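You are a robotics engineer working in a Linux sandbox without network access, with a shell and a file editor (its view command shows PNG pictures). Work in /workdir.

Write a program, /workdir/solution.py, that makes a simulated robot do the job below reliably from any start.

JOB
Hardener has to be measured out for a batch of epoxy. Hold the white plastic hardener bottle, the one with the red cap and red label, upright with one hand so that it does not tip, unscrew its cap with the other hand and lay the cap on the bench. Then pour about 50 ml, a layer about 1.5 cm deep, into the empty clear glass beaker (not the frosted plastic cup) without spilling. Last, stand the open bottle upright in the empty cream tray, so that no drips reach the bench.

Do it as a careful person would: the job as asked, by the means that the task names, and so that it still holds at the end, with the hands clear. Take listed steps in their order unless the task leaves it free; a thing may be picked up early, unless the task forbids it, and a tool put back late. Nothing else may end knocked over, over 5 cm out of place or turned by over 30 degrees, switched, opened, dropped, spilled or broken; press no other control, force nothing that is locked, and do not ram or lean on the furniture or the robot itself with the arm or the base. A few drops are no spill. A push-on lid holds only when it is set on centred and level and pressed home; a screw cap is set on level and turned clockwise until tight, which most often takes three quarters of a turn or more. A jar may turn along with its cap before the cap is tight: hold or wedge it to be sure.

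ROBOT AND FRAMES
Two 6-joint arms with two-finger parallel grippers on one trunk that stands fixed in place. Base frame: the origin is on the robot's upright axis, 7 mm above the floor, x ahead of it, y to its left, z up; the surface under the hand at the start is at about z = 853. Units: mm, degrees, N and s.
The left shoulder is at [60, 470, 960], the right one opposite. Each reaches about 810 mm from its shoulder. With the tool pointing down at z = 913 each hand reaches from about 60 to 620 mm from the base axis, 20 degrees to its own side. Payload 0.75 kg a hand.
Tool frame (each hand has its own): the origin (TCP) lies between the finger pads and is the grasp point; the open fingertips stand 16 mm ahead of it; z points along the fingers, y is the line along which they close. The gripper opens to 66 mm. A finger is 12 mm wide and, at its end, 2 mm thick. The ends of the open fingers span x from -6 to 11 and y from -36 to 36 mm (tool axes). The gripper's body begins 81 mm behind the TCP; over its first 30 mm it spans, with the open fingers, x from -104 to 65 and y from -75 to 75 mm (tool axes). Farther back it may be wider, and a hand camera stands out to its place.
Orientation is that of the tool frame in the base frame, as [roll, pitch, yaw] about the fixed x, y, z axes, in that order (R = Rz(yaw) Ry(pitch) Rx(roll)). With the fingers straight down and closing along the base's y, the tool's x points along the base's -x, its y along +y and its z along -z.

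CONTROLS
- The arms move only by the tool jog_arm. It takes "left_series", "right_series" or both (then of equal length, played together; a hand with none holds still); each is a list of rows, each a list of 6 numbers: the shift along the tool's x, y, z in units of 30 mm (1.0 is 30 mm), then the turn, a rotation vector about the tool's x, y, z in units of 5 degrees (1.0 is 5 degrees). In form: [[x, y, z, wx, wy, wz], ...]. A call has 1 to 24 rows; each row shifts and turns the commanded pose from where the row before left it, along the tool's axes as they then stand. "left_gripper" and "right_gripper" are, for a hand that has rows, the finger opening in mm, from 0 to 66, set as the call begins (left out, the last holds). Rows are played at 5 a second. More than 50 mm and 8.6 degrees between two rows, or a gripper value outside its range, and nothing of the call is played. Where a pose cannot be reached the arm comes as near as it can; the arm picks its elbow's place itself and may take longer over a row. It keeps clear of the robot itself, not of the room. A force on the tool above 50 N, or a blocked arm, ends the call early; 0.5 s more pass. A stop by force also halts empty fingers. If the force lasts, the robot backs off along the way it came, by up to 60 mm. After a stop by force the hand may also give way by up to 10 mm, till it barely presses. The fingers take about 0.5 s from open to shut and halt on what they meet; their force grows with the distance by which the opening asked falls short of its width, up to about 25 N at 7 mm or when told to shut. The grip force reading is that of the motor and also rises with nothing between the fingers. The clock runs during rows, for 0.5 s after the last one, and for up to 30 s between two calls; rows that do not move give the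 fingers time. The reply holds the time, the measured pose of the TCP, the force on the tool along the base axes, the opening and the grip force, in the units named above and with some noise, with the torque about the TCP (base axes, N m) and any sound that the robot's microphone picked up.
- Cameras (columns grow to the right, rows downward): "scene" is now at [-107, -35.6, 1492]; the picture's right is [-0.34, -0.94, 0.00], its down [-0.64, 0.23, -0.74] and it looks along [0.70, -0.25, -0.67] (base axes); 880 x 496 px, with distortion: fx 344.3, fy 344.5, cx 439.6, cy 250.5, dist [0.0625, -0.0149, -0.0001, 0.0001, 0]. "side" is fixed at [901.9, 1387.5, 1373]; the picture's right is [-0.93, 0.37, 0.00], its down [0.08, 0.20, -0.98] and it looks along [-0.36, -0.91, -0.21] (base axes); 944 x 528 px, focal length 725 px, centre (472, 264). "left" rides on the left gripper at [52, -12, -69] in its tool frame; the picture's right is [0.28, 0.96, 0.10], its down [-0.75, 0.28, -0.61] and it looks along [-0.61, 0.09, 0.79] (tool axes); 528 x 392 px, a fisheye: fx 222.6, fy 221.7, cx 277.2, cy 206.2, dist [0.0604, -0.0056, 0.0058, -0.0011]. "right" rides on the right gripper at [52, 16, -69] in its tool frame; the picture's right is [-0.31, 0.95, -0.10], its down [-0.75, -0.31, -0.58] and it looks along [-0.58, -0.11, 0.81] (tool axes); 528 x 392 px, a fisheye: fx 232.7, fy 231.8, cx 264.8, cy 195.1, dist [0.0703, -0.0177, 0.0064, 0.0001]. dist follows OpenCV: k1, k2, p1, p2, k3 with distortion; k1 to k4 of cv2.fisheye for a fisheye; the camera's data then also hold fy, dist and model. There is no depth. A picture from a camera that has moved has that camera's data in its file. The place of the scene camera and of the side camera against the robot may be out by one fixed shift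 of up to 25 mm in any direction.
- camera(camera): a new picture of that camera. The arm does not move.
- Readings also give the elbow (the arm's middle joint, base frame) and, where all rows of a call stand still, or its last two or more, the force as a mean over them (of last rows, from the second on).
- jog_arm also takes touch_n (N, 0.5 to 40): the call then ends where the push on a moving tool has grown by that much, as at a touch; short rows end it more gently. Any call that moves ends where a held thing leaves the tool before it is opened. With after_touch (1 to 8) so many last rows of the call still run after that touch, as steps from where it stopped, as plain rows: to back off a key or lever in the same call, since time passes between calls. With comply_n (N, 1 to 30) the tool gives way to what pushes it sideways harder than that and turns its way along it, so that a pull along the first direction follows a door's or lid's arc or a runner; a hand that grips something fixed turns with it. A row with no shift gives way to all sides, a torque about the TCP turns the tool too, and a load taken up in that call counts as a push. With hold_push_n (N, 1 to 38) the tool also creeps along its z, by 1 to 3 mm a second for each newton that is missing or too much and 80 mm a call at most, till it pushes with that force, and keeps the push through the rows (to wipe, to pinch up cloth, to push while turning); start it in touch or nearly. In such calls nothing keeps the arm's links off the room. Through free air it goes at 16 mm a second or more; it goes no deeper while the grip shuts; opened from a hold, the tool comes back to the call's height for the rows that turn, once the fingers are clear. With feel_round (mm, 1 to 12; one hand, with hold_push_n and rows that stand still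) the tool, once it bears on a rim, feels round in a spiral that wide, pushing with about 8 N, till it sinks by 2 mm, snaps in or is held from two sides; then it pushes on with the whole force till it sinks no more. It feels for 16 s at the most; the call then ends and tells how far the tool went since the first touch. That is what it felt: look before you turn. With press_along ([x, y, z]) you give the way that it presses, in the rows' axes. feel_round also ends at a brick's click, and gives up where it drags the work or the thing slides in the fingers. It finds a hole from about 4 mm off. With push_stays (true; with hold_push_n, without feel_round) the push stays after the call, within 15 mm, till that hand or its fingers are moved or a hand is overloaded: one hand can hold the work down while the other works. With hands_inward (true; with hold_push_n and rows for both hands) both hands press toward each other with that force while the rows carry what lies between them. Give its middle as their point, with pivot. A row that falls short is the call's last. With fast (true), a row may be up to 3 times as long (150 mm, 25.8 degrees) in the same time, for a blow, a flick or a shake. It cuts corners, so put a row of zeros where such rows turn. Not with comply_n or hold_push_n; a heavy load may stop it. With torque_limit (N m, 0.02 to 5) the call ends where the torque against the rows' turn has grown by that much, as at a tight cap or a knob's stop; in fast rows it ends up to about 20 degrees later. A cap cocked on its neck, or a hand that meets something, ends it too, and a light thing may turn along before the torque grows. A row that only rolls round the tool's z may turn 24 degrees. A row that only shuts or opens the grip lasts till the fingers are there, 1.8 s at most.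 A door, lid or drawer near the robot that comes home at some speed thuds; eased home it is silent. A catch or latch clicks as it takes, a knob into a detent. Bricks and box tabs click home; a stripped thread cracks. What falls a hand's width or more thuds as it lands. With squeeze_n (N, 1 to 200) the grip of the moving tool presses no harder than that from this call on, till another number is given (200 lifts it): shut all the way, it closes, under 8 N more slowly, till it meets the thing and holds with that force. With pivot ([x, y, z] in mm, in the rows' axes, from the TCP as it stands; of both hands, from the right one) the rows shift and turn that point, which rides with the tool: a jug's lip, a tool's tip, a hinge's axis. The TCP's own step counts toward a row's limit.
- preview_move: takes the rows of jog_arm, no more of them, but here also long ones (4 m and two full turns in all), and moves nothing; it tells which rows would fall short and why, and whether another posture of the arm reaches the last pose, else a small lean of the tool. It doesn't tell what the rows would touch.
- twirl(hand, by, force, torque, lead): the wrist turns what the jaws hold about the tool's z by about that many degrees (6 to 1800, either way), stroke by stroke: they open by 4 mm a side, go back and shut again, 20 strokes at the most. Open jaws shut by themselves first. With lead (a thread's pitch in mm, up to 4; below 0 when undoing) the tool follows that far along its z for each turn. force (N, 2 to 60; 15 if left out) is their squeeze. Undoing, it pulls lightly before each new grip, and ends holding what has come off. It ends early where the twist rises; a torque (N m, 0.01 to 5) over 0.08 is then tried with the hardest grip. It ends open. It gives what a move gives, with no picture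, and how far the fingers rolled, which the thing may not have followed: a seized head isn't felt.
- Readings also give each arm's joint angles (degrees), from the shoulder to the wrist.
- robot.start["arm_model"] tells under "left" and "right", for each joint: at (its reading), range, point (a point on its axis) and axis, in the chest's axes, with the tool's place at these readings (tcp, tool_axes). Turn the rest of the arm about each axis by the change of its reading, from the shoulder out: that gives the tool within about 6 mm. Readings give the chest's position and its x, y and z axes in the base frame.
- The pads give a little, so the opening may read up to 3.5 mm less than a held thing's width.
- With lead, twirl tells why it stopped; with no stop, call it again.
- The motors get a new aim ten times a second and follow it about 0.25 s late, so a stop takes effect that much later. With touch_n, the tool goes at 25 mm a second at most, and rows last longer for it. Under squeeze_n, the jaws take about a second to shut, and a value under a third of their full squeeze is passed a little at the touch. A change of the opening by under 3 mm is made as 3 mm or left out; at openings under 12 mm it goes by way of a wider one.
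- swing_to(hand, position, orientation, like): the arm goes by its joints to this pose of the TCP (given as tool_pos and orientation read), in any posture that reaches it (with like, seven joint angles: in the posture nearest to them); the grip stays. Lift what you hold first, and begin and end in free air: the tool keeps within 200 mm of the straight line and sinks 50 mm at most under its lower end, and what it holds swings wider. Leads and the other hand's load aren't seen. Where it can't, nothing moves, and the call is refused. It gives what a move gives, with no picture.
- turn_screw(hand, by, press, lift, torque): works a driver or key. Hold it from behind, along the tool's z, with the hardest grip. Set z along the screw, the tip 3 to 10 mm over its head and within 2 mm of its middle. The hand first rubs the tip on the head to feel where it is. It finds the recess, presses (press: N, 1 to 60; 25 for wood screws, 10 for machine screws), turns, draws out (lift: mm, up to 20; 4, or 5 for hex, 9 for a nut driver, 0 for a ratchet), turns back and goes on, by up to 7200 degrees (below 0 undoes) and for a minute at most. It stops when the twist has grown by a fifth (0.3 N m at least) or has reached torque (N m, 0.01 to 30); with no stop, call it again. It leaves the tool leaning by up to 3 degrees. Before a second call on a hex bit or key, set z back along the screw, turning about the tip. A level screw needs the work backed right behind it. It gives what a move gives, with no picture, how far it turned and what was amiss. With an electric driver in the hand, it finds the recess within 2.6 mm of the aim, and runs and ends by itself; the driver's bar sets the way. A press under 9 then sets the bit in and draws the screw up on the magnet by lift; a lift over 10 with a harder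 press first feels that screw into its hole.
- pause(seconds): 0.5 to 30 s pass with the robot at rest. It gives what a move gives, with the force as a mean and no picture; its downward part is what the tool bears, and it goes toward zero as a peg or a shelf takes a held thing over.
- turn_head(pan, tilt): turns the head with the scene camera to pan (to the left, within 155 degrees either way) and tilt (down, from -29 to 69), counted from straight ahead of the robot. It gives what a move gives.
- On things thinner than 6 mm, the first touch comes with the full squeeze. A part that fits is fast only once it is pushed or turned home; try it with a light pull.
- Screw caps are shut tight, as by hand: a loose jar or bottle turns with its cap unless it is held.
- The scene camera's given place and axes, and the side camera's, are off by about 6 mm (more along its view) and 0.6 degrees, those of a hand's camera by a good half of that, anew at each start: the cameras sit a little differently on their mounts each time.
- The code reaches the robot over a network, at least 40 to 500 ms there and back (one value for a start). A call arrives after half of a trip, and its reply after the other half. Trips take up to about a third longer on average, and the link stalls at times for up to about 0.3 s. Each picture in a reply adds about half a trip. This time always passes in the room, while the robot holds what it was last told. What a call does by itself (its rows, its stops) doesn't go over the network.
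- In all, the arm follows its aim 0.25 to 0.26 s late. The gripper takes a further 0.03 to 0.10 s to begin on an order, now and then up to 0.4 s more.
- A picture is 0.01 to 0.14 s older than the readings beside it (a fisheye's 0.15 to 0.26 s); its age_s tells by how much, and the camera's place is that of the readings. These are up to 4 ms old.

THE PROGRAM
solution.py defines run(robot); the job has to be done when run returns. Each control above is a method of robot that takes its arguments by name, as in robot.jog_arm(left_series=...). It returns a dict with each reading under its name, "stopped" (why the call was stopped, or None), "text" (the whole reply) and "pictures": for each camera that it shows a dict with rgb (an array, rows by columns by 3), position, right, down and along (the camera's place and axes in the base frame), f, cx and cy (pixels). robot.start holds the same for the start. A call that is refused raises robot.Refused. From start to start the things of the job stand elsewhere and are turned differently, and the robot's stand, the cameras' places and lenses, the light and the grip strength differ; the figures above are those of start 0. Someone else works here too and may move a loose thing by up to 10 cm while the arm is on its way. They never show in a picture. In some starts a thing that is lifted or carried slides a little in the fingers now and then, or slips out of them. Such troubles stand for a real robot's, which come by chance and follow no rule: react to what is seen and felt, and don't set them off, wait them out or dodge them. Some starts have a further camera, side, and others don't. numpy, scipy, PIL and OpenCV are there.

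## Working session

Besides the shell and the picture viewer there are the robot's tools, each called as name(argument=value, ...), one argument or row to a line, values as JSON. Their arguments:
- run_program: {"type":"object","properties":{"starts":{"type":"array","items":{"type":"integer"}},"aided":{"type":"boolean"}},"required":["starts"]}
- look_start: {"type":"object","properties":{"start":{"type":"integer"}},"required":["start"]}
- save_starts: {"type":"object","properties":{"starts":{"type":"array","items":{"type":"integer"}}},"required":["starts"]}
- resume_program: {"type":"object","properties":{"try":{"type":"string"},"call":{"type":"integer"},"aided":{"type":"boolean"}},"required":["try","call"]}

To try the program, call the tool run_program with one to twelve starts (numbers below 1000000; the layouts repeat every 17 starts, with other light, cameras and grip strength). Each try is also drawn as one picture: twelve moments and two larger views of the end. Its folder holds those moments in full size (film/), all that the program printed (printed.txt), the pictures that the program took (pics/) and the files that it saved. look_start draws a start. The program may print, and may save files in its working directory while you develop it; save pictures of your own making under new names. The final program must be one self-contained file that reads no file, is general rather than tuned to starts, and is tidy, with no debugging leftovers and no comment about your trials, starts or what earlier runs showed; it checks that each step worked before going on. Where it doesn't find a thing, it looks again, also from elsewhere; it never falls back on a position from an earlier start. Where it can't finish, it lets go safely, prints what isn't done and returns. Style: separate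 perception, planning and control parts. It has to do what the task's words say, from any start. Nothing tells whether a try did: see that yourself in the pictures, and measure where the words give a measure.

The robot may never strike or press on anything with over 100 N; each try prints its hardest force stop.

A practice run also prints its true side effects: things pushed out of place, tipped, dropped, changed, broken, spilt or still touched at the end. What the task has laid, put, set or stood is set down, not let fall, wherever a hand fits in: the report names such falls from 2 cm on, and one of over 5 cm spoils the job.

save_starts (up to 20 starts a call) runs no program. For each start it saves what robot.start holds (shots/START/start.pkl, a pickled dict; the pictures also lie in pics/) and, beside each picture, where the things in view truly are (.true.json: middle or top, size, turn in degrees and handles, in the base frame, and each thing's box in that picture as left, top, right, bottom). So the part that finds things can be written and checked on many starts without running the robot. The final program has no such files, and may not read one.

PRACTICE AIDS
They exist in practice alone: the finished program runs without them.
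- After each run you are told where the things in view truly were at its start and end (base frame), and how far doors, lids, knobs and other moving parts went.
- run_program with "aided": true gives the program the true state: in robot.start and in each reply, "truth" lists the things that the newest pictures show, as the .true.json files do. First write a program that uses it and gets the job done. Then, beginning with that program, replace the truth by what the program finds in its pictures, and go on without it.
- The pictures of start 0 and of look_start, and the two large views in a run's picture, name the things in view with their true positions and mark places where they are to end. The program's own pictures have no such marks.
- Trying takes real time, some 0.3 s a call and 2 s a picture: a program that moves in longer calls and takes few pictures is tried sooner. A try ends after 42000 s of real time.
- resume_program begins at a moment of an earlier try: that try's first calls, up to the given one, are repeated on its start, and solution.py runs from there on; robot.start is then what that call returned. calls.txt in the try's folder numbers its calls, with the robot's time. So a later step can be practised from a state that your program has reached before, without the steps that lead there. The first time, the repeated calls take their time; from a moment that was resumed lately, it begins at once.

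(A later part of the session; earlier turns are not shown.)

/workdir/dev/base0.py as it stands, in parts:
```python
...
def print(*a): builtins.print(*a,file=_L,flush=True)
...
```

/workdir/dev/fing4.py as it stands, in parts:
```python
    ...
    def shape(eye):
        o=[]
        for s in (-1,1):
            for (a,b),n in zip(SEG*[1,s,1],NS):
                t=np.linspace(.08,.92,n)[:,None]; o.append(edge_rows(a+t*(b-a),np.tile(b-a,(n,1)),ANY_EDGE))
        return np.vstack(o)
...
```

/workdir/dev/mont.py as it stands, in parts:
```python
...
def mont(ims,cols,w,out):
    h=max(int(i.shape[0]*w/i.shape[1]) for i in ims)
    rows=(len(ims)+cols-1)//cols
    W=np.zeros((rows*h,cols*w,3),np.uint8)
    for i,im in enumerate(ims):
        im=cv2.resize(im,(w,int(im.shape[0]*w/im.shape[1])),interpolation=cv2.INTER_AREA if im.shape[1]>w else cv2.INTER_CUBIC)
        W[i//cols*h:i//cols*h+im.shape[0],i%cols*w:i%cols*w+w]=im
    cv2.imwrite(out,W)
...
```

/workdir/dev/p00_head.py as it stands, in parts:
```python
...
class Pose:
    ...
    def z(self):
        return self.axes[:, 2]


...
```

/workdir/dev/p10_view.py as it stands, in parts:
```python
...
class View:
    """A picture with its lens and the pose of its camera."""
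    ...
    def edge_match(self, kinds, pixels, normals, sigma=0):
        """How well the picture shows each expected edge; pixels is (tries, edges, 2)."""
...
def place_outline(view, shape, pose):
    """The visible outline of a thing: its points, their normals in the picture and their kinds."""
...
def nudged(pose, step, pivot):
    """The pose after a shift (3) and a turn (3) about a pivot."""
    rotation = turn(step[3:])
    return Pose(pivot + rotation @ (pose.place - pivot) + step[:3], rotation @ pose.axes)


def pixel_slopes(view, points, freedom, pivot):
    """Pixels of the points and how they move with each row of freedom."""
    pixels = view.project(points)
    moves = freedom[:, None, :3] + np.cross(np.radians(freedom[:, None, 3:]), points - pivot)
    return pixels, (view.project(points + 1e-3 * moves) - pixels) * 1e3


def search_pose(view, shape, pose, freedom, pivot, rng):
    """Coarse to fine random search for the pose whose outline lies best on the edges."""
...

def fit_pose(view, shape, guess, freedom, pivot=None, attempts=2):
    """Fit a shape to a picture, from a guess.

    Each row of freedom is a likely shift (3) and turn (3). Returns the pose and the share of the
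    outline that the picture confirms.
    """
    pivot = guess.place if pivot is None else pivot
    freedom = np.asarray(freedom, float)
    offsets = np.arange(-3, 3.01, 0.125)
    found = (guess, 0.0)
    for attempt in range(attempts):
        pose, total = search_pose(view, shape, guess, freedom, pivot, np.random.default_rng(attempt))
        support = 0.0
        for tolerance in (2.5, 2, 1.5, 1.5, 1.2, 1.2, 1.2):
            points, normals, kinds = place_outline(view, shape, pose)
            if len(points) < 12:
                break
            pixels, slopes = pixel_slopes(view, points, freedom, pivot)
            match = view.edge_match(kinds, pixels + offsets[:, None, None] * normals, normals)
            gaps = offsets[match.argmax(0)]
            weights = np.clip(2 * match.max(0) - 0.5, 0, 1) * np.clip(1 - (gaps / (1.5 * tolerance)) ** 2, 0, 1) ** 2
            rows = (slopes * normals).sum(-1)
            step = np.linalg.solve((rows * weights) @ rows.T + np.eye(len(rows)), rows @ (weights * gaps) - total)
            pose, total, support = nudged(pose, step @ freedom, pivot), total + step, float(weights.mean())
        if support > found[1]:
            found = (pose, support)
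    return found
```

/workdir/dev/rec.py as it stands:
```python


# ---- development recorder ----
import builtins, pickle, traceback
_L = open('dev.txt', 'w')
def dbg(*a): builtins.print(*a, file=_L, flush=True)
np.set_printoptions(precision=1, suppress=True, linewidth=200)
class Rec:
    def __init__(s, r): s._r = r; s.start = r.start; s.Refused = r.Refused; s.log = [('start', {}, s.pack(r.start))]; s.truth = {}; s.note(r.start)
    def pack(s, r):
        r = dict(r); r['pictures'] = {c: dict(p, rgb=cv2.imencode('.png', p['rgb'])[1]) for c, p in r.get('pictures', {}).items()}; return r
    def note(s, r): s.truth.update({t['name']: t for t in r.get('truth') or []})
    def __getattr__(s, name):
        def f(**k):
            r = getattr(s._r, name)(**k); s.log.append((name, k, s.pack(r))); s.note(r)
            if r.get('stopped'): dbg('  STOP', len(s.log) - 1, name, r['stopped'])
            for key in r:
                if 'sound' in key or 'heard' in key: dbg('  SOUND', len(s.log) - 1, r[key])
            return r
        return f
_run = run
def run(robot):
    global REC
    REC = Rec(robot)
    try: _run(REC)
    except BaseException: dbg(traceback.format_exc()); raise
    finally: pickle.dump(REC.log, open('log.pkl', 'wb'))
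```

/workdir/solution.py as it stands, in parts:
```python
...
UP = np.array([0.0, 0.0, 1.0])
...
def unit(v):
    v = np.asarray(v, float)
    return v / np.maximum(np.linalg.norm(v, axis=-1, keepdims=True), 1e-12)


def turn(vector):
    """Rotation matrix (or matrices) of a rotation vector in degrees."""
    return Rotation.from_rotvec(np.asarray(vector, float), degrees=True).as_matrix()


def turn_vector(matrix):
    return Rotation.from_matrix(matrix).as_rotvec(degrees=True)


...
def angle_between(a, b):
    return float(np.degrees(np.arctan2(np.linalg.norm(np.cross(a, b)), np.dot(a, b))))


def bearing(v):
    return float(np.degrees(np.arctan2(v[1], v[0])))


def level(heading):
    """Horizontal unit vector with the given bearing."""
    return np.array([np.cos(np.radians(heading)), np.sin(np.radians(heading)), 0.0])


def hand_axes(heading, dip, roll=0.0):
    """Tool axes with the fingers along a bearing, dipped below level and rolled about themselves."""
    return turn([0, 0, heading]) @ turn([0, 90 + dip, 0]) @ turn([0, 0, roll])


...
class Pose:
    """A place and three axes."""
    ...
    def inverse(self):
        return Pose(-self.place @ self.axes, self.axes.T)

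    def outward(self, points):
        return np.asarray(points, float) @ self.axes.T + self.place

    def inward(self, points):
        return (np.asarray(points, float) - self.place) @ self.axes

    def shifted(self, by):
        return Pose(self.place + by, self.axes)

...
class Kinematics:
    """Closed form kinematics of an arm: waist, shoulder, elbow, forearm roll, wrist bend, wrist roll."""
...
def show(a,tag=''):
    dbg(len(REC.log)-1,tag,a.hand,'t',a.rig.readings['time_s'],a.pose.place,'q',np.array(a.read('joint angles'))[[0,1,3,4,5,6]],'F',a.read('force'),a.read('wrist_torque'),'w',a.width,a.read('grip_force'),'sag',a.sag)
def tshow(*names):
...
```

```bash
cd /workdir; cat $(ls -d runs/* | tail -1)/dev.txt | cut -c1-330
```

```text
True [ 1.  -2.  -2.2]
True [-3.1 -1.2  3.2]
3  left t 7.5 [ 295.3 -114.9  937.7] q [ 68.1  31.4  98.   -0.1 -22.8   0.2] F [3.3, -4.6, 6.6] [0.4, 0.13, -0.08] w 66.0 0.0 sag [ 0.  -1.1 -0.3 -0.1 -0.2  0.2]
  sight left [-23.8 -12.   -2.5] [ 4.6 -0.7  0. ] 0.51
err [-0.5  1.2 -3.1] [0.1 0.3 0.2]
5  left t 9.2 [ 302.1 -128.6  943.9] q [ 71.3  33.3  91.6  11.2 -15.8 -12.4] F [-6.2, 18.2, 2.3] [-0.35, -0.15, 0.12] w 66.0 0.0 sag [ 0.  -1.1 -0.7 -0.5 -0.   0.4]
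err [ 0.3 -0.8  0.3] [0.1 0.2 0.1]
6  left t 10.2 [ 302.9 -130.6  947.3] q [ 71.3  33.3  90.8  11.7 -15.1 -12.8] F [-5.6, 18.0, 1.6] [-0.31, -0.24, 0.0] w 66.0 0.1 sag [-0.  -1.2 -0.3 -0.4 -0.5  0.2]
  sight left [3.5 0.6 2.1] [-0.3  0.   0. ] 0.59
err [ 0.2  1.2 -0.1] [-0.3 -0.1 -0. ]
8  left t 11.8 [ 313.7 -156.5  946.9] q [ 70.8  38.1  82.2  14.  -12.  -15.1] F [-7.9, 19.9, 1.5] [-0.32, -0.22, 0.06] w 66.0 0.1 sag [ 0.  -1.  -0.7  1.1 -0.1 -1.1]
err [1.  0.  0.5] [-0.2 -0.  -0.1]
9  left t 12.8 [ 314.5 -157.7  947.5] q [ 70.7  38.3  81.8  13.5 -11.6 -14.7] F [-8.4, 19.8, 1.8] [-0.32, -0.23, 0.05] w 66.0 0.0 sag [ 0.  -1.  -0.6  2.2 -0.1 -2.1]
  sight left [1.9 0.  0.4] [-0.3 -0.4  0. ] 0.53
err [-1.1  0.4 -1.4]
11  left t 15.2 [ 328.7 -199.3  945.6] q [ 70.3  47.1  65.8  22.3  -4.6 -24.1] F [-13.8, 18.7, 4.8] [-0.31, -0.2, 0.12] w 66.0 0.1 sag [-0.1 -1.  -0.8 -2.9 -0.5  3. ]
  sight left [2.9 1.5 1.5] [-0.1 -0.1  0. ] 0.41
       hardener bottle {'centre': [328.0, -196.0, 941.0], 'yaw': -165.0, 'tilt': 0, 'foot_top_z': [867.0, 1015.0]}
       hardener bottle cap {'centre': [328.0, -196.0, 1011.0], 'yaw': -148.0, 'tilt': 0, 'foot_top_z': [1003.0, 1019.0]}
13  left t 17.8 [ 326.9 -201.1  944.1] q [ 70.2  47.2  65.6  21.9  -4.6 -23.9] F [-11.1, 14.9, 5.5] [-0.02, 0.09, 0.03] w 56.2 5.5 sag [-0.1 -1.  -0.8 -2.9 -0.5  3. ]
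14  left t 19.2 [ 326.9 -201.1  944.1] q [ 70.2  47.2  65.6  22.   -4.6 -23.9] F [-11.0, 14.6, 4.5] [-0.01, 0.12, 0.04] w 55.7 25.5 sag [-0.1 -1.  -0.8 -2.9 -0.5  3. ]
       hardener bottle {'centre': [325.0, -197.0, 941.0], 'yaw': -165.0, 'tilt': 0, 'foot_top_z': [867.0, 1015.0]}
       hardener bottle cap {'centre': [325.0, -197.0, 1011.0], 'yaw': -148.0, 'tilt': 0, 'foot_top_z': [1003.0, 1019.0]}
16  right t 21.1 [ 327.6 -197.8 1076.9] q [ 45.4   4.9  80.8   0.1  95.  -65.3] F [-12.5, -13.1, -10.3] [0.24, -0.2, 0.0] w 66.0 0.0 sag [0. 0. 0. 0. 0. 0.]
  sight right [-7.1  4.3  0.5] [ 2.8 -0.1  0. ] 0.75
err [ 1.2 -0.1 -9.3] [-1.2  0.6  0.2]
18  right t 22.7 [ 329.2 -195.1 1042.7] q [ 46.1   4.3  88.    1.7  87.  -65.1] F [13.9, 12.8, 6.3] [-0.3, 0.14, 0.04] w 66.0 0.1 sag [ 0.1 -1.2 -0.2  0.1  0.  -0.1]
err [ 0.1  0.4 -1.2] [-0.2  0.  -0.2]
19  right t 23.7 [ 328.1 -194.6 1050.8] q [ 46.1   3.3  87.7   1.9  87.1 -65.5] F [0.1, 0.4, -8.7] [0.15, -0.2, -0.01] w 66.0 0.0 sag [ 0.  -1.4 -0.2  0.   0.   0.1]
  sight right [ 1.5 -3.9  1.4] [ 0.2 -0.   0. ] 0.78
err [-1.1  0.5  2.5] [ 0.2  0.1 -0.2]
21  right t 25.7 [ 326.9 -194.5 1022.5] q [ 45.8   3.1  93.1   1.9  81.5 -65.9] F [10.6, 12.2, 5.8] [-0.3, 0.2, -0.02] w 66.0 0.1 sag [-0.2 -1.2 -0.   0.2 -0.3  0.1]
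err [0.5 0.  1.5] [ 0.4 -0.  -0. ]
22  right t 26.7 [ 328.5 -195.  1021.5] q [ 45.6   3.1  93.3   1.9  81.  -65.9] F [1.2, 2.8, 6.9] [-0.31, 0.16, 0.04] w 66.0 0.1 sag [-0.2 -1.   0.   0.3 -0.1  0. ]
  sight right [-0.4 -1.2 -0.2] [-0.2 -0.2  0. ] 0.75
26  right t 30.0 [ 328.6 -193.9 1020.2] q [ 45.5   3.1  93.6   2.1  80.8 -66. ] F [1.6, 2.9, 8.8] [-0.36, 0.15, 0.01] w 34.3 15.5 sag [-0.2 -1.   0.   0.3 -0.1  0. ]
       hardener bottle {'centre': [325.0, -197.0, 941.0], 'yaw': -165.0, 'tilt': 0, 'foot_top_z': [867.0, 1015.0]}
       hardener bottle cap {'centre': [325.0, -197.0, 1011.0], 'yaw': -148.0, 'tilt': 0, 'foot_top_z': [1003.0, 1019.0]}
  STOP 27 twirl the arm has no room for the strokes
27  right t 59.1 [ 330.8 -196.6 1024.9] q [  45.4    3.    92.9    1.4   81.7 -157.3] F [3.7, 6.5, 4.2] [-0.14, 0.08, -0.08] w 34.6 18.3 sag [-0.2 -1.   0.   0.3 -0.1  0. ]
27  left t 59.1 [ 328.  -201.3  944.5] q [ 70.2  47.3  65.5  23.8  -4.8 -26.2] F [-9.8, 14.4, 4.6] [-0.17, -0.28, 0.08] w 55.7 25.2 sag [-0.1 -1.  -0.8 -2.9 -0.5  3. ]
       hardener bottle {'centre': [326.0, -197.0, 942.0], 'yaw': -165.0, 'tilt': 2, 'foot_top_z': [867.0, 1017.0]}
       hardener bottle cap {'centre': [327.0, -200.0, 1013.0], 'yaw': -29.0, 'tilt': 2, 'foot_top_z': [1004.0, 1022.0]}
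['time_s: 59.1', 'fingers rolled: -103.0', 'strokes: 5', 'stopped: the arm has no room for the strokes']
```

```bash
cd /workdir; d=runs/005_start13; ls $d/pics | grep png | tr '\n' ' '; python3 - <<'E'
import cv2,glob,numpy as np,sys,pickle
sys.path.insert(0,'dev'); from mont import mont
d='runs/005_start13/pics/'
S=sorted(glob.glob(d+'*side.png')); Lf=sorted(glob.glob(d+'*left.png')); Rr=sorted(glob.glob(d+'*right.png')); Sc=sorted(glob.glob(d+'*scene.png'))
ims=[cv2.imread(S[1])[130:340,260:540],cv2.imread(S[2])[130:340,260:540],cv2.imread(Sc[1])[60:300,330:650],cv2.imread(Lf[-2]),cv2.imread(Lf[-1]),cv2.imread(Rr[-1])]
mont(ims,3,600,'pics/z.png')
log=pickle.load(open('runs/005_start13/log.pkl','rb'))
print([ (i,v) for i,(n,k,r) in enumerate(log) for kk,v in r.items() if 'allow' in kk])
E
```

```text
000_left.png 000_right.png 000_scene.png 000_side.png 005_left.png 008_left.png 012_left.png 014_left.png 018_left.png 020_right.png 024_right.png 027_right.png 028_side.png 029_scene.png 033_right.png 034_side.png [(3, [170.0, -170.0]), (5, [160.0, -190.0]), (6, [160.0, -190.0]), (8, [160.0, -190.0]), (9, [160.0, -190.0]), (11, [160.0, -210.0]), (13, [160.0, -210.0]), (14, [160.0, -210.0]), (18, [240.0, -110.0]), (19, [240.0, -110.0]), (21, [240.0, -110.0]), (22, [240.0, -110.0]), (26, [240.0, -110.0])]
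```

View /workdir/pics/z.png

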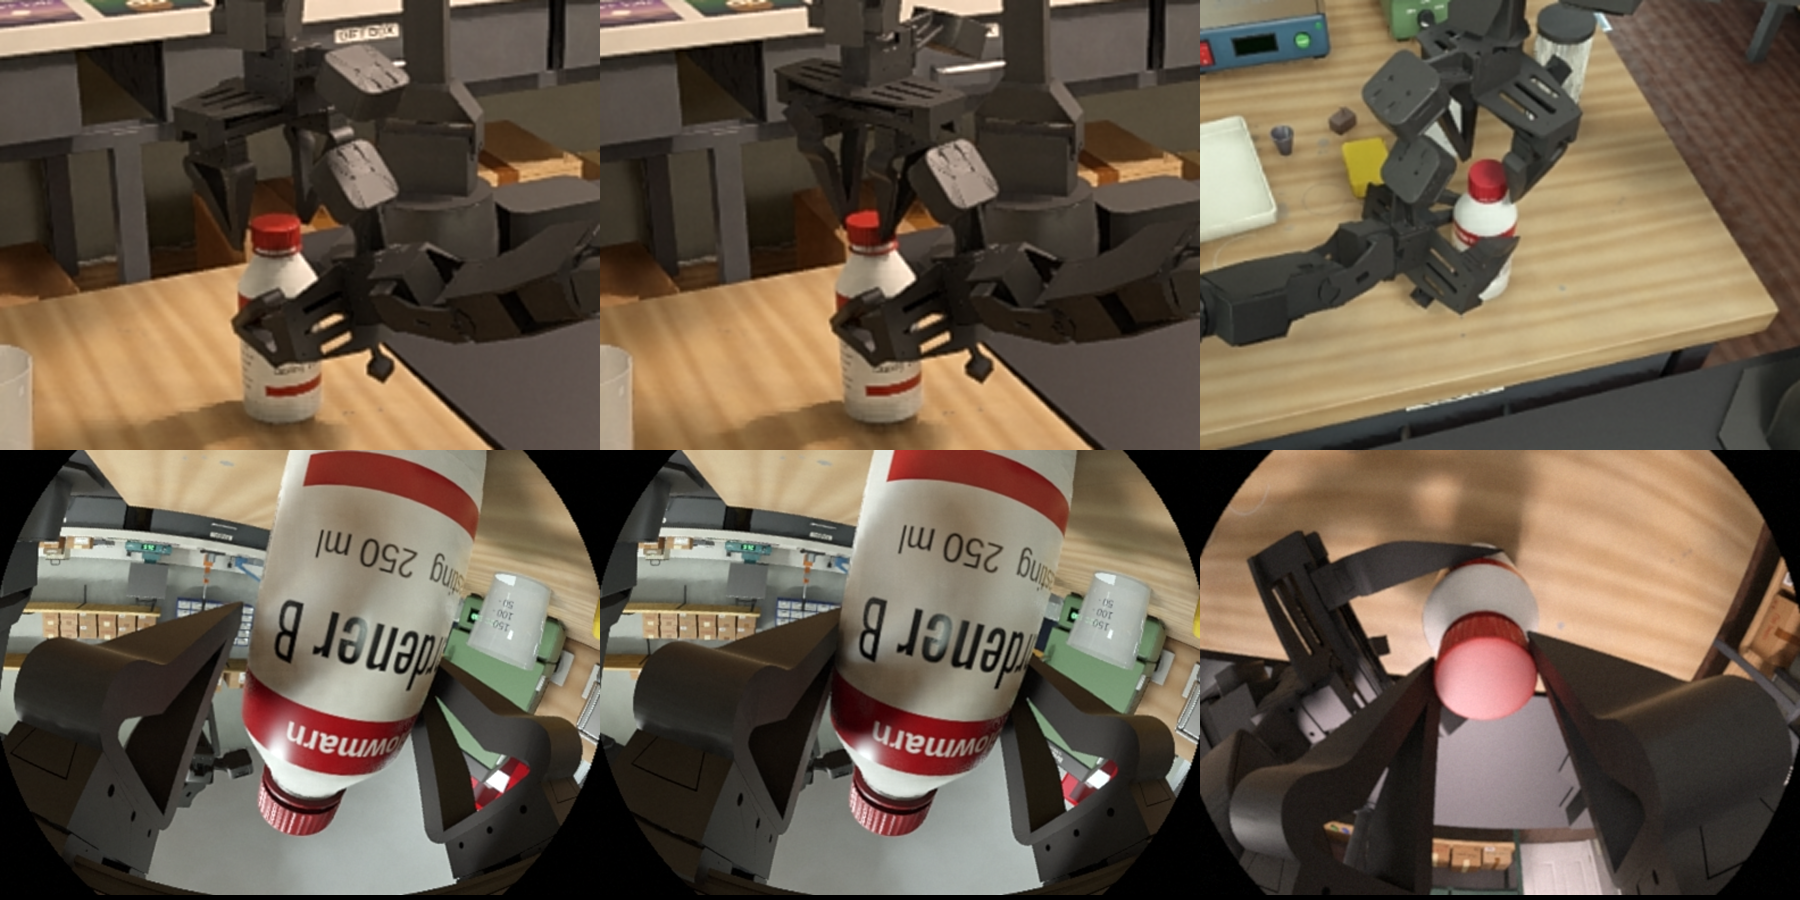

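```bash
cd /workdir/dev; python3 - <<'E'
s=open('p10_view.py').read()
i=s.index('def fit_pose(')
s=s[:i]+'''@dataclass
class Fit:
    pose: Pose
    support: float          # the share of the outline that the picture confirms
    steps: np.ndarray       # how much of each freedom was used
    covariance: np.ndarray  # of the steps


def fit_pose(view, shape, guess, freedom, pivot=None, attempts=2):
    """Fit a shape to a picture. Each row of freedom is a likely shift (3) and turn (3) from the guess."""
    pivot = guess.place if pivot is None else pivot
    freedom = np.asarray(freedom, float)
    offsets = np.arange(-3, 3.01, 0.125)
    fits = []
    for attempt in range(attempts):
        pose, total = search_pose(view, shape, guess, freedom, pivot, np.random.default_rng(attempt))
        support, certainty = 0.0, np.eye(len(freedom))
        for tolerance in (2.5, 2, 1.5, 1.5, 1.2, 1.2, 1.2):
            points, normals, kinds = place_outline(view, shape, pose)
            if len(points) < 12:
                break
            pixels, slopes = pixel_slopes(view, points, freedom, pivot)
            match = view.edge_match(kinds, pixels + offsets[:, None, None] * normals, normals)
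            gaps = offsets[match.argmax(0)]
            weights = np.clip(2 * match.max(0) - 0.5, 0, 1) * np.clip(1 - (gaps / (1.5 * tolerance)) ** 2, 0, 1) ** 2
            rows = (slopes * normals).sum(-1)
            certainty = (rows * weights) @ rows.T + np.eye(len(rows))
            step = np.linalg.solve(certainty, rows @ (weights * gaps) - total)
            pose, total, support = nudged(pose, step @ freedom, pivot), total + step, float(weights.mean())
        fits.append(Fit(pose, support, total, np.linalg.inv(certainty)))
    return max(fits, key=lambda fit: fit.support)


def together(*things):
    """One shape made of several (shape, pose) pairs."""
    def outline(eye):
        parts = [(shape(pose.inward(eye)), pose) for shape, pose in things]
        return np.vstack([np.c_[pose.outward(rows[:, :3]), rows[:, 3:6] @ pose.axes.T, rows[:, 6]] for rows, pose in parts])
    return outline


'''
open('p10_view.py','w').write(s)
E
cat > p50_control.py <<'E'
# ======================================================================================
# Control
# ======================================================================================

JOINT_PLAY = np.array([0.13, 0.8, 0.33, 0.1, 0.15, 0.2])  # a joint trails its aim by this much when it turns
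STILL = [0.0] * 6


class Trouble(Exception):
    """A step that cannot be done."""


class Rig:
    """The robot with its newest readings."""

    def __init__(self, robot):
        self.robot, self.readings = robot, robot.start

    def do(self, control, **arguments):
        self.readings = getattr(self.robot, control)(**arguments)
        return self.readings

    def picture(self, camera):
        return self.robot.camera(camera=camera)["pictures"][camera]


class Arm:
    """One arm, driven in the frame in which the things are located.

    The hand does not lie where the motors report it. Its camera tells the errors: an offset for each
    joint, a shift of the whole arm, and a small remainder that holds near the place of the last look.
    """

    def __init__(self, rig, hand):
        self.rig, self.hand = rig, hand
        self.kinematics = Kinematics(rig.robot.start, hand)
        self.errors = np.zeros(9)
        self.doubt = np.diag([0.8, 1.0, 1.5, 3.0, 3.0, 3.0, 12.0, 12.0, 12.0])  # rows of likely errors
        self.remainder = Pose()
        self.mount = Pose()  # from the camera's stated seat on the hand to its true one
        self.aim = self.reading
        self.sag = np.zeros(6)
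        self.sense = np.zeros(6)  # the way in which each joint turned last

    def read(self, name):
        return self.rig.readings[f"{self.hand}_{name}"]

    @property
    def reading(self):
        return Pose(self.read("tool_pos"), Rotation.from_euler("xyz", self.read("orientation"), degrees=True).as_matrix())

    @property
    def joints(self):
        coarse = np.array(self.read("joint angles"))[Kinematics.USED] * self.kinematics.signs
        fine = self.kinematics.joints(self.reading)
        return fine if fine is not None and abs(fine - coarse).max() < 3 else coarse

    @property
    def pose(self):
        return self.remainder @ self.pose_with(self.errors)

    @property
    def width(self):
        return self.read("gripper_width")

    def pose_with(self, errors):
        return self.kinematics.pose(self.joints + errors[:6]).shifted(errors[6:])

    def joints_for(self, pose, spare=0.0):
        joints = self.kinematics.joints((self.remainder.inverse() @ pose).shifted(-self.errors[6:]), spare)
        return None if joints is None else joints - self.errors[:6]

    def calibrate_camera(self, picture):
        """Find the camera's true seat from the open fingers in its picture."""
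        view = View(picture, self.reading.inverse())
        fit = fit_pose(view, finger_outline, Pose(), np.diag([3.5] * 3 + [0.3] * 3), view.pose.place, 4)
        if fit.support > 0.55:
            self.mount = fit.pose.inverse()
        return fit.support > 0.55

    def look(self):
        return View(self.rig.picture(self.hand), self.pose @ self.mount @ self.reading.inverse())

    def register(self, *things, least=0.3):
        """Look at (shape, pose) pairs that stand at known places, and learn from it where the hand is."""
        tool = self.pose_with(self.errors)
        moved = [self.pose_with(self.errors - 0.01 * row) for row in self.doubt]
        freedom = [100 * np.r_[m.place - tool.place, turn_vector(m.axes @ tool.axes.T)] for m in moved]
        view = View(self.rig.picture(self.hand), tool @ self.mount @ self.reading.inverse())
        fit = fit_pose(view, together(*things), Pose(), np.vstack([freedom, np.diag([2.0] * 3 + [0.6] * 3)]), tool.place, 4)
        dbg('  register', self.hand, round(fit.support, 2), 'moved', fit.pose.inward(tool.place) - self.pose.place, 'chi', round(np.linalg.norm(fit.steps), 1))
        if fit.support < least:
            return False
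        self.errors = self.errors + fit.steps[:9] @ self.doubt
        self.doubt = np.linalg.cholesky(fit.covariance[:9, :9]).T @ self.doubt
        self.remainder = fit.pose.inverse() @ tool @ self.pose_with(self.errors).inverse()
        dbg('     errors', self.errors, 'rest', self.pose.place - self.pose_with(self.errors).place, turn_vector(self.remainder.axes))
        return True

    def jog(self, rows, **options):
        return self.rig.do("jog_arm", **{f"{self.hand}_series": rows}, **options)

    def grip(self, opening, squeeze=200):
        self.jog([STILL] * 4, **{f"{self.hand}_gripper": float(opening)}, squeeze_n=squeeze)

    def swing(self, goal):
        """Go by the joints, through free air."""
        joints = self.joints_for(goal)
        if joints is None:
            raise Trouble(f"the {self.hand} arm cannot reach {np.round(goal.place)}")
        self.sense = np.sign(joints - self.joints)
        self.aim = self.kinematics.pose(joints + self.sag)
        self.rig.do("swing_to", hand=self.hand, position=self.aim.place.tolist(),
                    orientation=Rotation.from_matrix(self.aim.axes).as_euler("xyz", degrees=True).tolist(),
                    like=np.insert(joints * self.kinematics.signs, 2, 0).tolist())

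    def follow(self, path, learn=True, **options):
        """Lead the tool through poses, one a row, with each joint's lag allowed for. Tells why it stopped early."""
        joints, rows, aim, sense, travel = self.joints, [], self.aim, self.sense, np.zeros(6)
        for pose in path:
            following = self.joints_for(pose)
            if following is None:
                raise Trouble(f"the {self.hand} arm cannot reach {np.round(pose.place)}")
            step = following - joints
            travel = np.where(step * travel > 0, travel + step, step)
            sense = np.where(abs(travel) > 0.08, np.sign(travel), sense)
            joints, last, aim = following, aim, self.kinematics.pose(following + self.sag + sense * JOINT_PLAY)
            rows += rows_between(last, aim)
        rows.append(STILL)
        for first in range(0, len(rows), 24):
            stopped = self.jog(rows[first:first + 24], **options)["stopped"]
            if stopped:
                self.resume()
                return stopped
        self.aim, self.sense = aim, sense
        if learn:
            self.sag = np.clip(self.sag + joints - self.joints, -4, 4)
        return None

    def resume(self):
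        """Take up the aim again after the robot has moved or stopped by itself."""
        self.aim = self.kinematics.pose(self.joints + self.sag + self.sense * JOINT_PLAY)

    def move(self, goal, pace=25.0, **options):
        return self.follow(straight(self.pose, goal, pace), **options)

    def settle(self, goal, pace=25.0, tolerance=1.5):
        for _ in range(4):
            stopped = self.move(goal, pace)
            if stopped or np.linalg.norm(self.pose.place - goal.place) < tolerance:
                break
        return stopped


def between(start, end, share):
    return Pose(start.place + share * (end.place - start.place),
                start.axes @ turn(share * turn_vector(start.axes.T @ end.axes)))


def straight(start, end, pace):
    """Poses on the straight way, about pace mm (or a quarter as many degrees) apart."""
    length = max(np.linalg.norm(end.place - start.place), 4 * np.linalg.norm(turn_vector(start.axes.T @ end.axes)))
    count = max(1, int(np.ceil(length / pace)))
    return [between(start, end, (i + 1) / count) for i in range(count)]


def rows_between(start, end):
    rows = []
    for pose in straight(start, end, 33):
        step = start.inverse() @ pose
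        rows.append(np.r_[step.place / 30, turn_vector(step.axes) / 5].tolist())
        start = pose
    return rows


E
cat > x_common.py <<'E'
def show(a,tag=''):
    dbg(len(REC.log)-1,tag,a.hand,'t',a.rig.readings['time_s'],a.pose.place,'q',a.joints,'F',a.read('force'),a.read('wrist_torque'),'w',a.width,a.read('grip_force'))
def tshow(*names):
    dbg('      ',[[v for k,v in REC.truth[n].items() if k not in('name','size')] for n in names or ('hardener bottle','hardener bottle cap')])
def tpose(n):
    t=REC.truth[n]; return Pose([*t['centre'][:2],t['foot_top_z'][0]],turn([0,0,t['yaw']]))
def save_state(*arms):
    dbg('STATE',len(REC.log)-1); open(f'state{len(REC.log)-1}.py','w').write('STATE='+repr([{k:([v.place.tolist(),v.axes.tolist()] if isinstance(v,Pose) else v.tolist()) for k,v in a.__dict__.items() if isinstance(v,(Pose,np.ndarray))} for a in arms])+'\n')
def load_state(*arms):
    for a,s in zip(arms,STATE):
        for k,v in s.items(): setattr(a,k,Pose(*v) if isinstance(getattr(a,k),Pose) else np.array(v))
E
cat > e3.py <<'E'
def run(robot):
    rig=Rig(robot); L,R=Arm(rig,'left'),Arm(rig,'right'); T=REC.truth
    for a in (L,R): a.calibrate_camera(robot.start['pictures'][a.hand])
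    B=Pose(tpose('hardener bottle').place); b=B.place; K=tpose('lab beaker')@Pose([-2,0,0]); k=K.place; Y=tpose('finished tray')
    W=[(bottle_outline,B),(beaker_outline,K),(tray_outline,Y)]
    R.register(*W)
    R.swing(Pose([330,-470,1130],hand_axes(0,75)))
    hd=bearing(k-L.kinematics.shoulder); L.swing(Pose(k-100*level(hd)+[0,0,220],hand_axes(hd,60))); L.register(*W)
    hd=bearing(b-L.kinematics.shoulder); u=level(hd); A=hand_axes(hd,8)
    L.swing(Pose(b-u*85+[0,0,180],A))
    L.move(Pose(b-u*85+[0,0,85],A)); show(L); L.register(W[0])
    for d in (55,25):
        g=Pose(b-u*d+[0,0,78],A)
        L.settle(g,10); dbg('err',L.pose.place-g.place,turn_vector(g.axes.T@L.pose.axes)); show(L)
        L.register(W[0])
    g=Pose(b+u*3+[0,0,78],A); L.move(g,8); dbg('err',L.pose.place-g.place); show(L); L.register(W[0]); tshow()
    L.grip(0,6); L.grip(0); show(L); tshow()
    v=L.look(); f=fit_pose(v,bottle_outline,B,np.diag([3,3,3,2,2,0])[:5],L.pose.place); dbg('held',f.pose.place,f.pose.z*57,f.support)
    hr=hd+180
    R.swing(Pose(b+[0,0,200],hand_axes(hr,90))); show(R); R.register(W[0])
    g=Pose(b+[0,0,175],hand_axes(hr,90,45)); R.settle(g); R.register(W[0])
    g=Pose(b+[0,0,154],hand_axes(hr,90,45)); R.settle(g,8); show(R); R.register(W[0])
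    save_state(L,R)
    for i in range(9):
        R.grip(0)
        R.jog([[0,0,-0.125/30,0,0,-3]]*6+[STILL]); show(R); tshow()
        if i in (0,4,8): L.look()
        if i==8: break
        R.grip(46)
        R.jog([[0,0,0,0,0,4.5]]*4+[STILL])
    R.resume(); R.move(R.pose.shifted([0,0,12]),3); show(R); show(L); tshow(); L.look(); R.look()
    save_state(L,R)
E
cat p[0-9][0-9]_*.py x_common.py e3.py rec.py > ../solution.py
```

```text
(no output)
```

run_program(
  starts=[13],
  aided=true,
)

```text
start 13: the program ran to its end; ended at 94 s after 68 calls; force stops 0; side effects: hardener bottle is still touched; hardener bottle/cap is still touched; picture: runs/006_start13/film.png
truly, at the start (base frame, mm): hardener bottle middle [328.0, -195.0, 941.0], turned -163.0 degrees; resin bench top [552.0, 343.0, 867.0], turned -91.0 degrees; lab beaker middle [390.0, 119.0, 914.0], turned -159.0 degrees; finished tray middle [538.0, 64.0, 877.0], turned -174.0 degrees; hardener bottle cap middle [328.0, -195.0, 1011.0], turned -146.0 degrees; serpent print middle [501.0, 384.0, 896.0], turned -75.0 degrees; measuring cup middle [541.0, -217.0, 905.0], turned -91.0 degrees; sponge middle [508.0, -116.0, 881.0]; robot print middle [564.0, 463.0, 895.0], turned -61.0 degrees; fresh carbon cartridge middle [548.0, -357.0, 932.0], turned -91.0 degrees; owl print middle [566.0, 543.0, 897.0], turned -91.0 degrees; mushroom print middle [506.0, 261.0, 891.0], turned -59.0 degrees; tower print middle [563.0, 675.0, 900.0], turned -11.0 degrees; brass nozzle block middle [600.0, -104.0, 881.0], turned -56.0 degrees; airbrush cup middle [574.0, -28.0, 881.0], turned -91.0 degrees; curing box door middle [693.0, 282.0, 1051.0], turned to 0.0 degrees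 (shut 0.0, open 110.0)
truly, at the end (base frame, mm): hardener bottle middle [327.0, -196.0, 941.0], turned -163.0 degrees; resin bench top [552.0, 343.0, 867.0], turned -91.0 degrees; lab beaker middle [390.0, 119.0, 914.0], turned -159.0 degrees; finished tray middle [538.0, 64.0, 877.0], turned -174.0 degrees; hardener bottle cap middle [326.0, -196.0, 1027.0], turned -55.0 degrees; sponge middle [508.0, -116.0, 881.0]; measuring cup middle [541.0, -217.0, 905.0], turned -91.0 degrees; glove drawer middle [396.0, -149.0, 731.0], slid to 0.0 (shut 0.0, open 330.0); fresh carbon cartridge middle [548.0, -357.0, 932.0], turned -91.0 degrees; brass nozzle block middle [600.0, -104.0, 881.0], turned -56.0 degrees; airbrush cup middle [574.0, -28.0, 881.0], turned -91.0 degrees; fume filter speed dial middle [731.0, -246.0, 903.0], turned to 0.0 degrees (shut 0.0, open 120.0); fume filter door middle [732.0, -293.0, 1038.0], turned to 0.0 degrees (shut 0.0, open 110.0); ultrasonic cleaner start key middle [732.0, -81.0, 903.0], slid to -0.0 (shut 0.0, open 3.0)
truly, parts that move: curing box door turns from 0 (shut) to 110 (open) degrees: 0 at the start, 0 to 0 on the way, 0 at the end; fume filter door turns from 0 (shut) to 110 (open) degrees: 0 at the start, 0 to 0 on the way, 0 at the end; print drawer slides from 0 (shut) to 330 (open) mm: 0 at the start, 0 to 0 on the way, 0 at the end; curing box power switch turns from -12 (shut) to 12 (open) degrees: -12 at the start, -12 to -12 on the way, -12 at the end; curing box start key slides from 0 (shut) to 3 (open) mm: -0 at the start, -0 to -0 on the way, -0 at the end; glove drawer slides from 0 (shut) to 330 (open) mm: 0 at the start, 0 to 0 on the way, 0 at the end; ultrasonic cleaner start key slides from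 0 (shut) to 3 (open) mm: -0 at the start, -0 to -0 on the way, -0 at the end; fume filter speed dial turns from 0 (shut) to 120 (open) degrees: 0 at the start, 0 to 0 on the way, 0 at the end
```

```bash
cd /workdir; cat $(ls -d runs/* | tail -1)/dev.txt | cut -c1-230
```

```text
  register right 0.57 moved [ 5.6 -3.7  0.1] chi 1.1
     errors [ 0.   0.3  0.3 -1.4  1.5 -1.5  5.4  2.4  3.2] rest [ 0.2  0.1 -0.1] [-0.1  0.   0.1]
  register left 0.55 moved [4.3 2.2 5.6] chi 1.6
     errors [ 0.2 -0.1 -0.3 -3.2  0.1 -0.2  9.8  7.9  3.6] rest [ 0.4  0.4 -0.4] [-0.2  0.1 -0.1]
6  left t 10.6 [ 295.3 -115.5  937.9] q [-69.8  34.7  98.8   0.3 -33.7   2.7] F [1.5, -5.5, 6.1] [0.37, 0.17, 0.06] w 66.0 0.1
  register left 0.56 moved [ 4.2  2.7 -3.3] chi 3.4
     errors [ 0.7  0.4 -0.9 -3.7 -0.8  0.7  4.8 10.8 -1. ] rest [ 0.4 -0.  -1.2] [-1.3 -0.6  0. ]
err [-0.9 -1.2 -0.2] [0.1 0.  0.1]
9  left t 13.7 [ 306.6 -145.2  944.8] q [-69.9  38.1  89.    1.7 -26.3   1. ] F [-7.1, 18.5, 2.6] [-0.38, -0.1, 0.05] w 66.0 0.1
  register left 0.57 moved [-0.2 -0.8 -0.5] chi 2.6
     errors [ 0.8  0.5 -1.4 -3.7 -1.1  0.8  2.8 11.9 -4.6] rest [ 0.2 -0.4 -0.6] [-1.1 -0.6 -0. ]
err [-0.6 -0.4 -0.8] [-0.3  0.4 -0.1]
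12  left t 16.6 [ 318.1 -172.2  944.2] q [-69.9  42.6  79.6   0.2 -20.5   2.2] F [-6.6, 20.8, 2.7] [-0.36, -0.15, -0.04] w 66.0 0.1
  register left 0.52 moved [-0.4 -0.5 -1. ] chi 2.4
     errors [ 0.9  0.6 -1.7 -3.7 -1.3  0.9  1.2 12.3 -6.7] rest [-0.1 -0.8 -0.7] [-1.  -0.7  0. ]
err [ 0.7  0.3 -0.1]
14  left t 18.7 [ 329.8 -197.5  944.9] q [-69.4  47.7  69.4   3.1 -15.5  -0.4] F [-10.1, 24.5, 3.2] [-0.39, -0.07, 0.02] w 66.0 0.1
  register left 0.48 moved [ 0.8 -0.2  0.3] chi 1.3
     errors [ 1.   0.5 -1.7 -3.7 -1.4  0.9  0.9 12.2 -7.6] rest [ 0.6 -0.8  0. ] [-0.6 -0.2  0. ]
       [[[328.0, -195.0, 941.0], -163.0, 0, [867.0, 1015.0]], [[328.0, -195.0, 1011.0], -146.0, 0, [1003.0, 1019.0]]]
17  left t 22.6 [ 331.  -198.2  945. ] q [-69.4  47.9  69.2   2.7 -15.5  -0.2] F [-8.1, 21.1, 3.8] [-0.07, -0.02, -0.07] w 55.7 25.3
       [[[329.0, -195.0, 941.0], -162.0, 0, [867.0, 1015.0]], [[328.0, -195.0, 1011.0], -145.0, 0, [1003.0, 1019.0]]]
held [ 329.1 -194.2  866.8] [ 0.1  0.1 57. ] 0.45876461268247504
19  right t 24.7 [ 327.3 -197.8 1062.2] q [ 45.7   3.3  85.5   1.5  89.8 -64.2] F [-11.1, -12.2, -9.4] [0.28, -0.15, -0.04] w 66.0 0.1
  register right 0.79 moved [-1.1 -1.  -0.2] chi 0.6
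     errors [ 0.1  0.4  0.5 -1.6  1.3 -1.6  4.   2.1  4.6] rest [-0.3 -0.3 -0.1] [-0.1 -0.1  0. ]
  register right 0.72 moved [ 0.   2.3 -0.4] chi 1.1
     errors [ 0.1  0.3  0.4 -1.5  1.6 -1.6  4.9  2.9  3.6] rest [-0.2  1.2 -0.3] [-0.2  0.4  0. ]
27  right t 33.6 [ 328.2 -196.1 1020.6] q [ 45.7   3.4  93.2   1.2  80.8 -19.6] F [-0.2, -0.3, 3.3] [-0.25, 0.12, -0.04] w 66.0 0.2
  register right 0.78 moved [-0.4 -0.6  0.3] chi 0.5
     errors [ 0.1  0.3  0.4 -1.6  1.6 -1.5  4.6  3.1  3.6] rest [-0.6  0.4  0. ] [-0.  -0.2  0. ]
STATE 28
30  right t 37.6 [ 328.7 -195.5 1021.8] q [  45.6    3.2   93.2    1.6   80.4 -109.9] F [2.1, 3.7, 9.8] [-0.26, 0.17, -0.05] w 34.3 26.0
       [[[328.0, -195.0, 941.0], -162.0, 0, [867.0, 1015.0]], [[328.0, -195.0, 1012.0], -56.0, 0, [1004.0, 1020.0]]]
35  right t 44.6 [ 327.7 -195.8 1022. ] q [  45.6    3.1   93.3    1.6   80.5 -109.5] F [-1.4, -1.7, 7.1] [-0.02, 0.05, 0.01] w 34.1 26.0
       [[[328.0, -195.0, 941.0], -163.0, 1, [867.0, 1015.0]], [[327.0, -195.0, 1013.0], 34.0, 1, [1004.0, 1021.0]]]
39  right t 51.3 [ 327.3 -195.4 1022. ] q [  45.6    3.1   93.4    1.8   80.4 -109.6] F [-0.2, 1.0, 6.4] [-0.13, 0.08, -0.07] w 34.3 26.4
       [[[328.0, -195.0, 941.0], -163.0, 0, [867.0, 1015.0]], [[327.0, -195.0, 1014.0], 123.0, 1, [1005.0, 1022.0]]]
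43  right t 58.1 [ 327.2 -195.6 1022. ] q [  45.6    3.2   93.3    1.8   80.6 -109.8] F [-3.8, -1.2, 3.8] [0.05, -0.16, -0.07] w 34.1 26.0
       [[[328.0, -195.0, 941.0], -163.0, 1, [867.0, 1015.0]], [[327.0, -195.0, 1014.0], -146.0, 1, [1005.0, 1022.0]]]
47  right t 64.9 [ 327.9 -196.6 1020.9] q [  45.6    3.3   93.3    1.5   80.7 -109.3] F [-0.4, -0.2, 5.6] [-0.44, 0.19, -0.06] w 34.3 25.7
       [[[328.0, -195.0, 941.0], -163.0, 1, [867.0, 1016.0]], [[326.0, -196.0, 1014.0], -57.0, 1, [1005.0, 1022.0]]]
52  right t 71.7 [ 327.6 -196.6 1021.1] q [  45.5    3.3   93.3    1.6   80.8 -109.8] F [-4.8, -4.0, 0.5] [-0.19, -0.06, -0.06] w 34.1 25.8
       [[[328.0, -196.0, 941.0], -163.0, 1, [867.0, 1016.0]], [[326.0, -196.0, 1014.0], 33.0, 1, [1005.0, 1022.0]]]
56  right t 78.5 [ 327.4 -196.7 1021. ] q [  45.6    3.4   93.2    1.4   80.9 -109.5] F [-2.9, -4.3, -0.7] [-0.23, -0.05, -0.01] w 34.3 26.1
       [[[327.0, -196.0, 941.0], -163.0, 1, [867.0, 1016.0]], [[326.0, -196.0, 1014.0], 123.0, 1, [1006.0, 1022.0]]]
60  right t 85.1 [ 327.1 -196.9 1021.5] q [  45.6    3.4   93.1    1.4   81.3 -109.5] F [-7.8, -7.8, -1.1] [0.2, -0.39, -0.02] w 33.8 26.2
       [[[327.0, -196.0, 941.0], -163.0, 1, [867.0, 1016.0]], [[326.0, -197.0, 1014.0], -146.0, 0, [1006.0, 1022.0]]]
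64  right t 91.7 [ 327.1 -197.1 1021.6] q [  45.6    3.4   93.     1.5   81.3 -109.3] F [-3.9, -3.8, 0.1] [-0.04, 0.02, -0.06] w 34.1 26.2
       [[[327.0, -196.0, 941.0], -163.0, 1, [867.0, 1016.0]], [[326.0, -197.0, 1014.0], -56.0, 0, [1006.0, 1022.0]]]
66  right t 93.7 [ 327.3 -196.7 1034.8] q [  45.5    3.2   90.8    1.7   83.7 -110. ] F [-0.5, -1.8, -9.1] [0.24, -0.1, -0.04] w 34.1 26.0
66  left t 93.7 [ 330.  -199.1  945.1] q [-69.5  48.   69.    2.6 -15.5   0.2] F [-5.3, 13.9, 3.1] [-0.21, -0.13, -0.06] w 55.7 25.8
       [[[327.0, -196.0, 941.0], -163.0, 0, [867.0, 1015.0]], [[326.0, -196.0, 1027.0], -55.0, 0, [1019.0, 1035.0]]]
STATE 68
```

```bash
cd /workdir/dev; cat > e4.py <<'E'
def run(robot):
    rig=Rig(robot); L,R=Arm(rig,'left'),Arm(rig,'right'); load_state(L,R)
    rig.do('turn_head',pan=0,tilt=48); rig.picture('scene')
    B=Pose(tpose('hardener bottle').place); b=B.place; K=tpose('lab beaker')@Pose([-2,0,0]); k=K.place; Y=tpose('finished tray'); zb=b[2]
    held=L.pose.inverse()@B
    R.move(R.pose.shifted([0,0,20]))
    c=np.array([360,-370,zb]); A=hand_axes(bearing(c-R.kinematics.shoulder),90)
    R.move(Pose(c+[0,0,185],R.pose.axes)); R.move(Pose(c+[0,0,185],A)); R.settle(Pose(c+[0,0,36],A)); show(R)
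    for z in range(32,6,-4):
        R.move(Pose(c+[0,0,z],A),2,learn=False); show(R,z); tshow('hardener bottle cap')
    R.grip(50); R.move(Pose(c+[0,0,60],A),8); R.grip(66); R.look(); tshow()
    R.move(Pose(c+[0,0,230],A))
    L.move(L.pose.shifted([0,0,120]),15); show(L); L.look()
    def pour(roll,hd=-25,dip=8):
        axes=hand_axes(hd,dip,roll); bt=Pose(axes=axes)@held; ax=bt.z; tilt=angle_between(ax,UP)
        out=unit(level(hd-90)*0.01+ax*[1,1,0]); down=out*np.cos(np.radians(tilt))-UP*np.sin(np.radians(tilt))
        lip=bt.outward([0,0,148])+down*14.5
        h=np.interp(tilt,[0,30,45,60,75,90,120],[175,120,62,44,35,26,20])
        return Pose(k+UP*(95+h)-8*out-lip,axes)
    L.move(pour(0)); show(L)
    w=Pose(k-level(70)*130+[0,0,55],hand_axes(70,55))
    R.move(w.shifted([0,0,150])); R.settle(w); R.register((beaker_outline,K)); 
    L.follow([pour(r) for r in np.arange(2,41,2)]); show(L); L.look(); R.look(); rig.picture('scene'); tshow('hardener bottle','lab beaker')
    save_state(L,R)
    for r in range(44,97,4):
        L.follow([pour(x) for x in np.arange(r-3,r+.1,1)]); R.look(); show(L,r); tshow('hardener bottle','lab beaker')
        if r in (72,84,96): L.look(); rig.picture('scene'); rig.picture('side')
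    L.follow([pour(r) for r in np.arange(92,39,-4)]); R.look(); rig.picture('scene'); rig.picture('side'); tshow('hardener bottle','lab beaker')
E
cat p[0-9][0-9]_*.py ../runs/006_start13/state68.py x_common.py e4.py rec.py > ../solution.py; tail -3 ../runs/006_start13/calls.txt | cut -c1-150
```

```text
66 93.7 s jog_arm
67 93.8 s camera
68 93.9 s camera
```

resume_program(
  try="006_start13",
  call=68,
  aided=true,
)

```text
start 13: the program ran to its end; ended at 174 s after 71 calls; force stops 0; side effects: hardener bottle tipped; hardener bottle is still touched; picture: runs/007_start13/film.png
truly, at the start (base frame, mm): hardener bottle middle [328.0, -195.0, 941.0], turned -163.0 degrees; resin bench top [552.0, 343.0, 867.0], turned -91.0 degrees; lab beaker middle [390.0, 119.0, 914.0], turned -159.0 degrees; finished tray middle [538.0, 64.0, 877.0], turned -174.0 degrees; hardener bottle cap middle [328.0, -195.0, 1011.0], turned -146.0 degrees; serpent print middle [501.0, 384.0, 896.0], turned -75.0 degrees; measuring cup middle [541.0, -217.0, 905.0], turned -91.0 degrees; sponge middle [508.0, -116.0, 881.0]; robot print middle [564.0, 463.0, 895.0], turned -61.0 degrees; fresh carbon cartridge middle [548.0, -357.0, 932.0], turned -91.0 degrees; owl print middle [566.0, 543.0, 897.0], turned -91.0 degrees; mushroom print middle [506.0, 261.0, 891.0], turned -59.0 degrees; tower print middle [563.0, 675.0, 900.0], turned -11.0 degrees; brass nozzle block middle [600.0, -104.0, 881.0], turned -56.0 degrees; airbrush cup middle [574.0, -28.0, 881.0], turned -91.0 degrees; curing box door middle [693.0, 282.0, 1051.0], turned to 0.0 degrees (shut 0.0, open 110.0)
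truly, at the end (base frame, mm): hardener bottle middle [418.0, 181.0, 1000.0], turned -129.0 degrees; lab beaker middle [390.0, 119.0, 914.0], turned -159.0 degrees; finished tray middle [538.0, 64.0, 877.0], turned -174.0 degrees; mushroom print middle [506.0, 261.0, 891.0], turned -59.0 degrees; sponge middle [508.0, -116.0, 881.0]; airbrush cup middle [574.0, -28.0, 881.0], turned -91.0 degrees; glove drawer middle [396.0, -149.0, 731.0], slid to 0.0 (shut 0.0, open 330.0); serpent print middle [501.0, 384.0, 896.0], turned -75.0 degrees; brass nozzle block middle [600.0, -104.0, 881.0], turned -56.0 degrees; measuring cup middle [541.0, -217.0, 905.0], turned -91.0 degrees; curing box power switch middle [697.0, 190.0, 906.0], turned to -12.0 degrees (shut -12.0, open 12.0); curing box door middle [693.0, 282.0, 1051.0], turned to 0.0 degrees (shut 0.0, open 110.0); curing box start key middle [698.0, 240.0, 907.0], slid to -0.0 (shut 0.0, open 3.0); robot print middle [564.0, 463.0, 895.0], turned -61.0 degrees; print drawer middle [406.0, 391.0, 731.0], slid to 0.0 (shut 0.0, open 330.0); ultrasonic cleaner power switch middle [734.0, 44.0, 902.0], turned to -12.0 degrees (shut -12.0, open 12.0)
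truly, parts that move: curing box door turns from 0 (shut) to 110 (open) degrees: 0 at the start, 0 to 0 on the way, 0 at the end; fume filter door turns from 0 (shut) to 110 (open) degrees: 0 at the start, 0 to 0 on the way, 0 at the end; print drawer slides from 0 (shut) to 330 (open) mm: 0 at the start, 0 to 0 on the way, 0 at the end; curing box power switch turns from -12 (shut) to 12 (open) degrees: -12 at the start, -12 to -12 on the way, -12 at the end; curing box start key slides from 0 (shut) to 3 (open) mm: -0 at the start, -0 to -0 on the way, -0 at the end; glove drawer slides from 0 (shut) to 330 (open) mm: 0 at the start, 0 to 0 on the way, 0 at the end; ultrasonic cleaner start key slides from 0 (shut) to 3 (open) mm: -0 at the start, -0 to -0 on the way, -0 at the end; fume filter speed dial turns from 0 (shut) to 120 (open) degrees: 0 at the start, 0 to 0 on the way, 0 at the end
```

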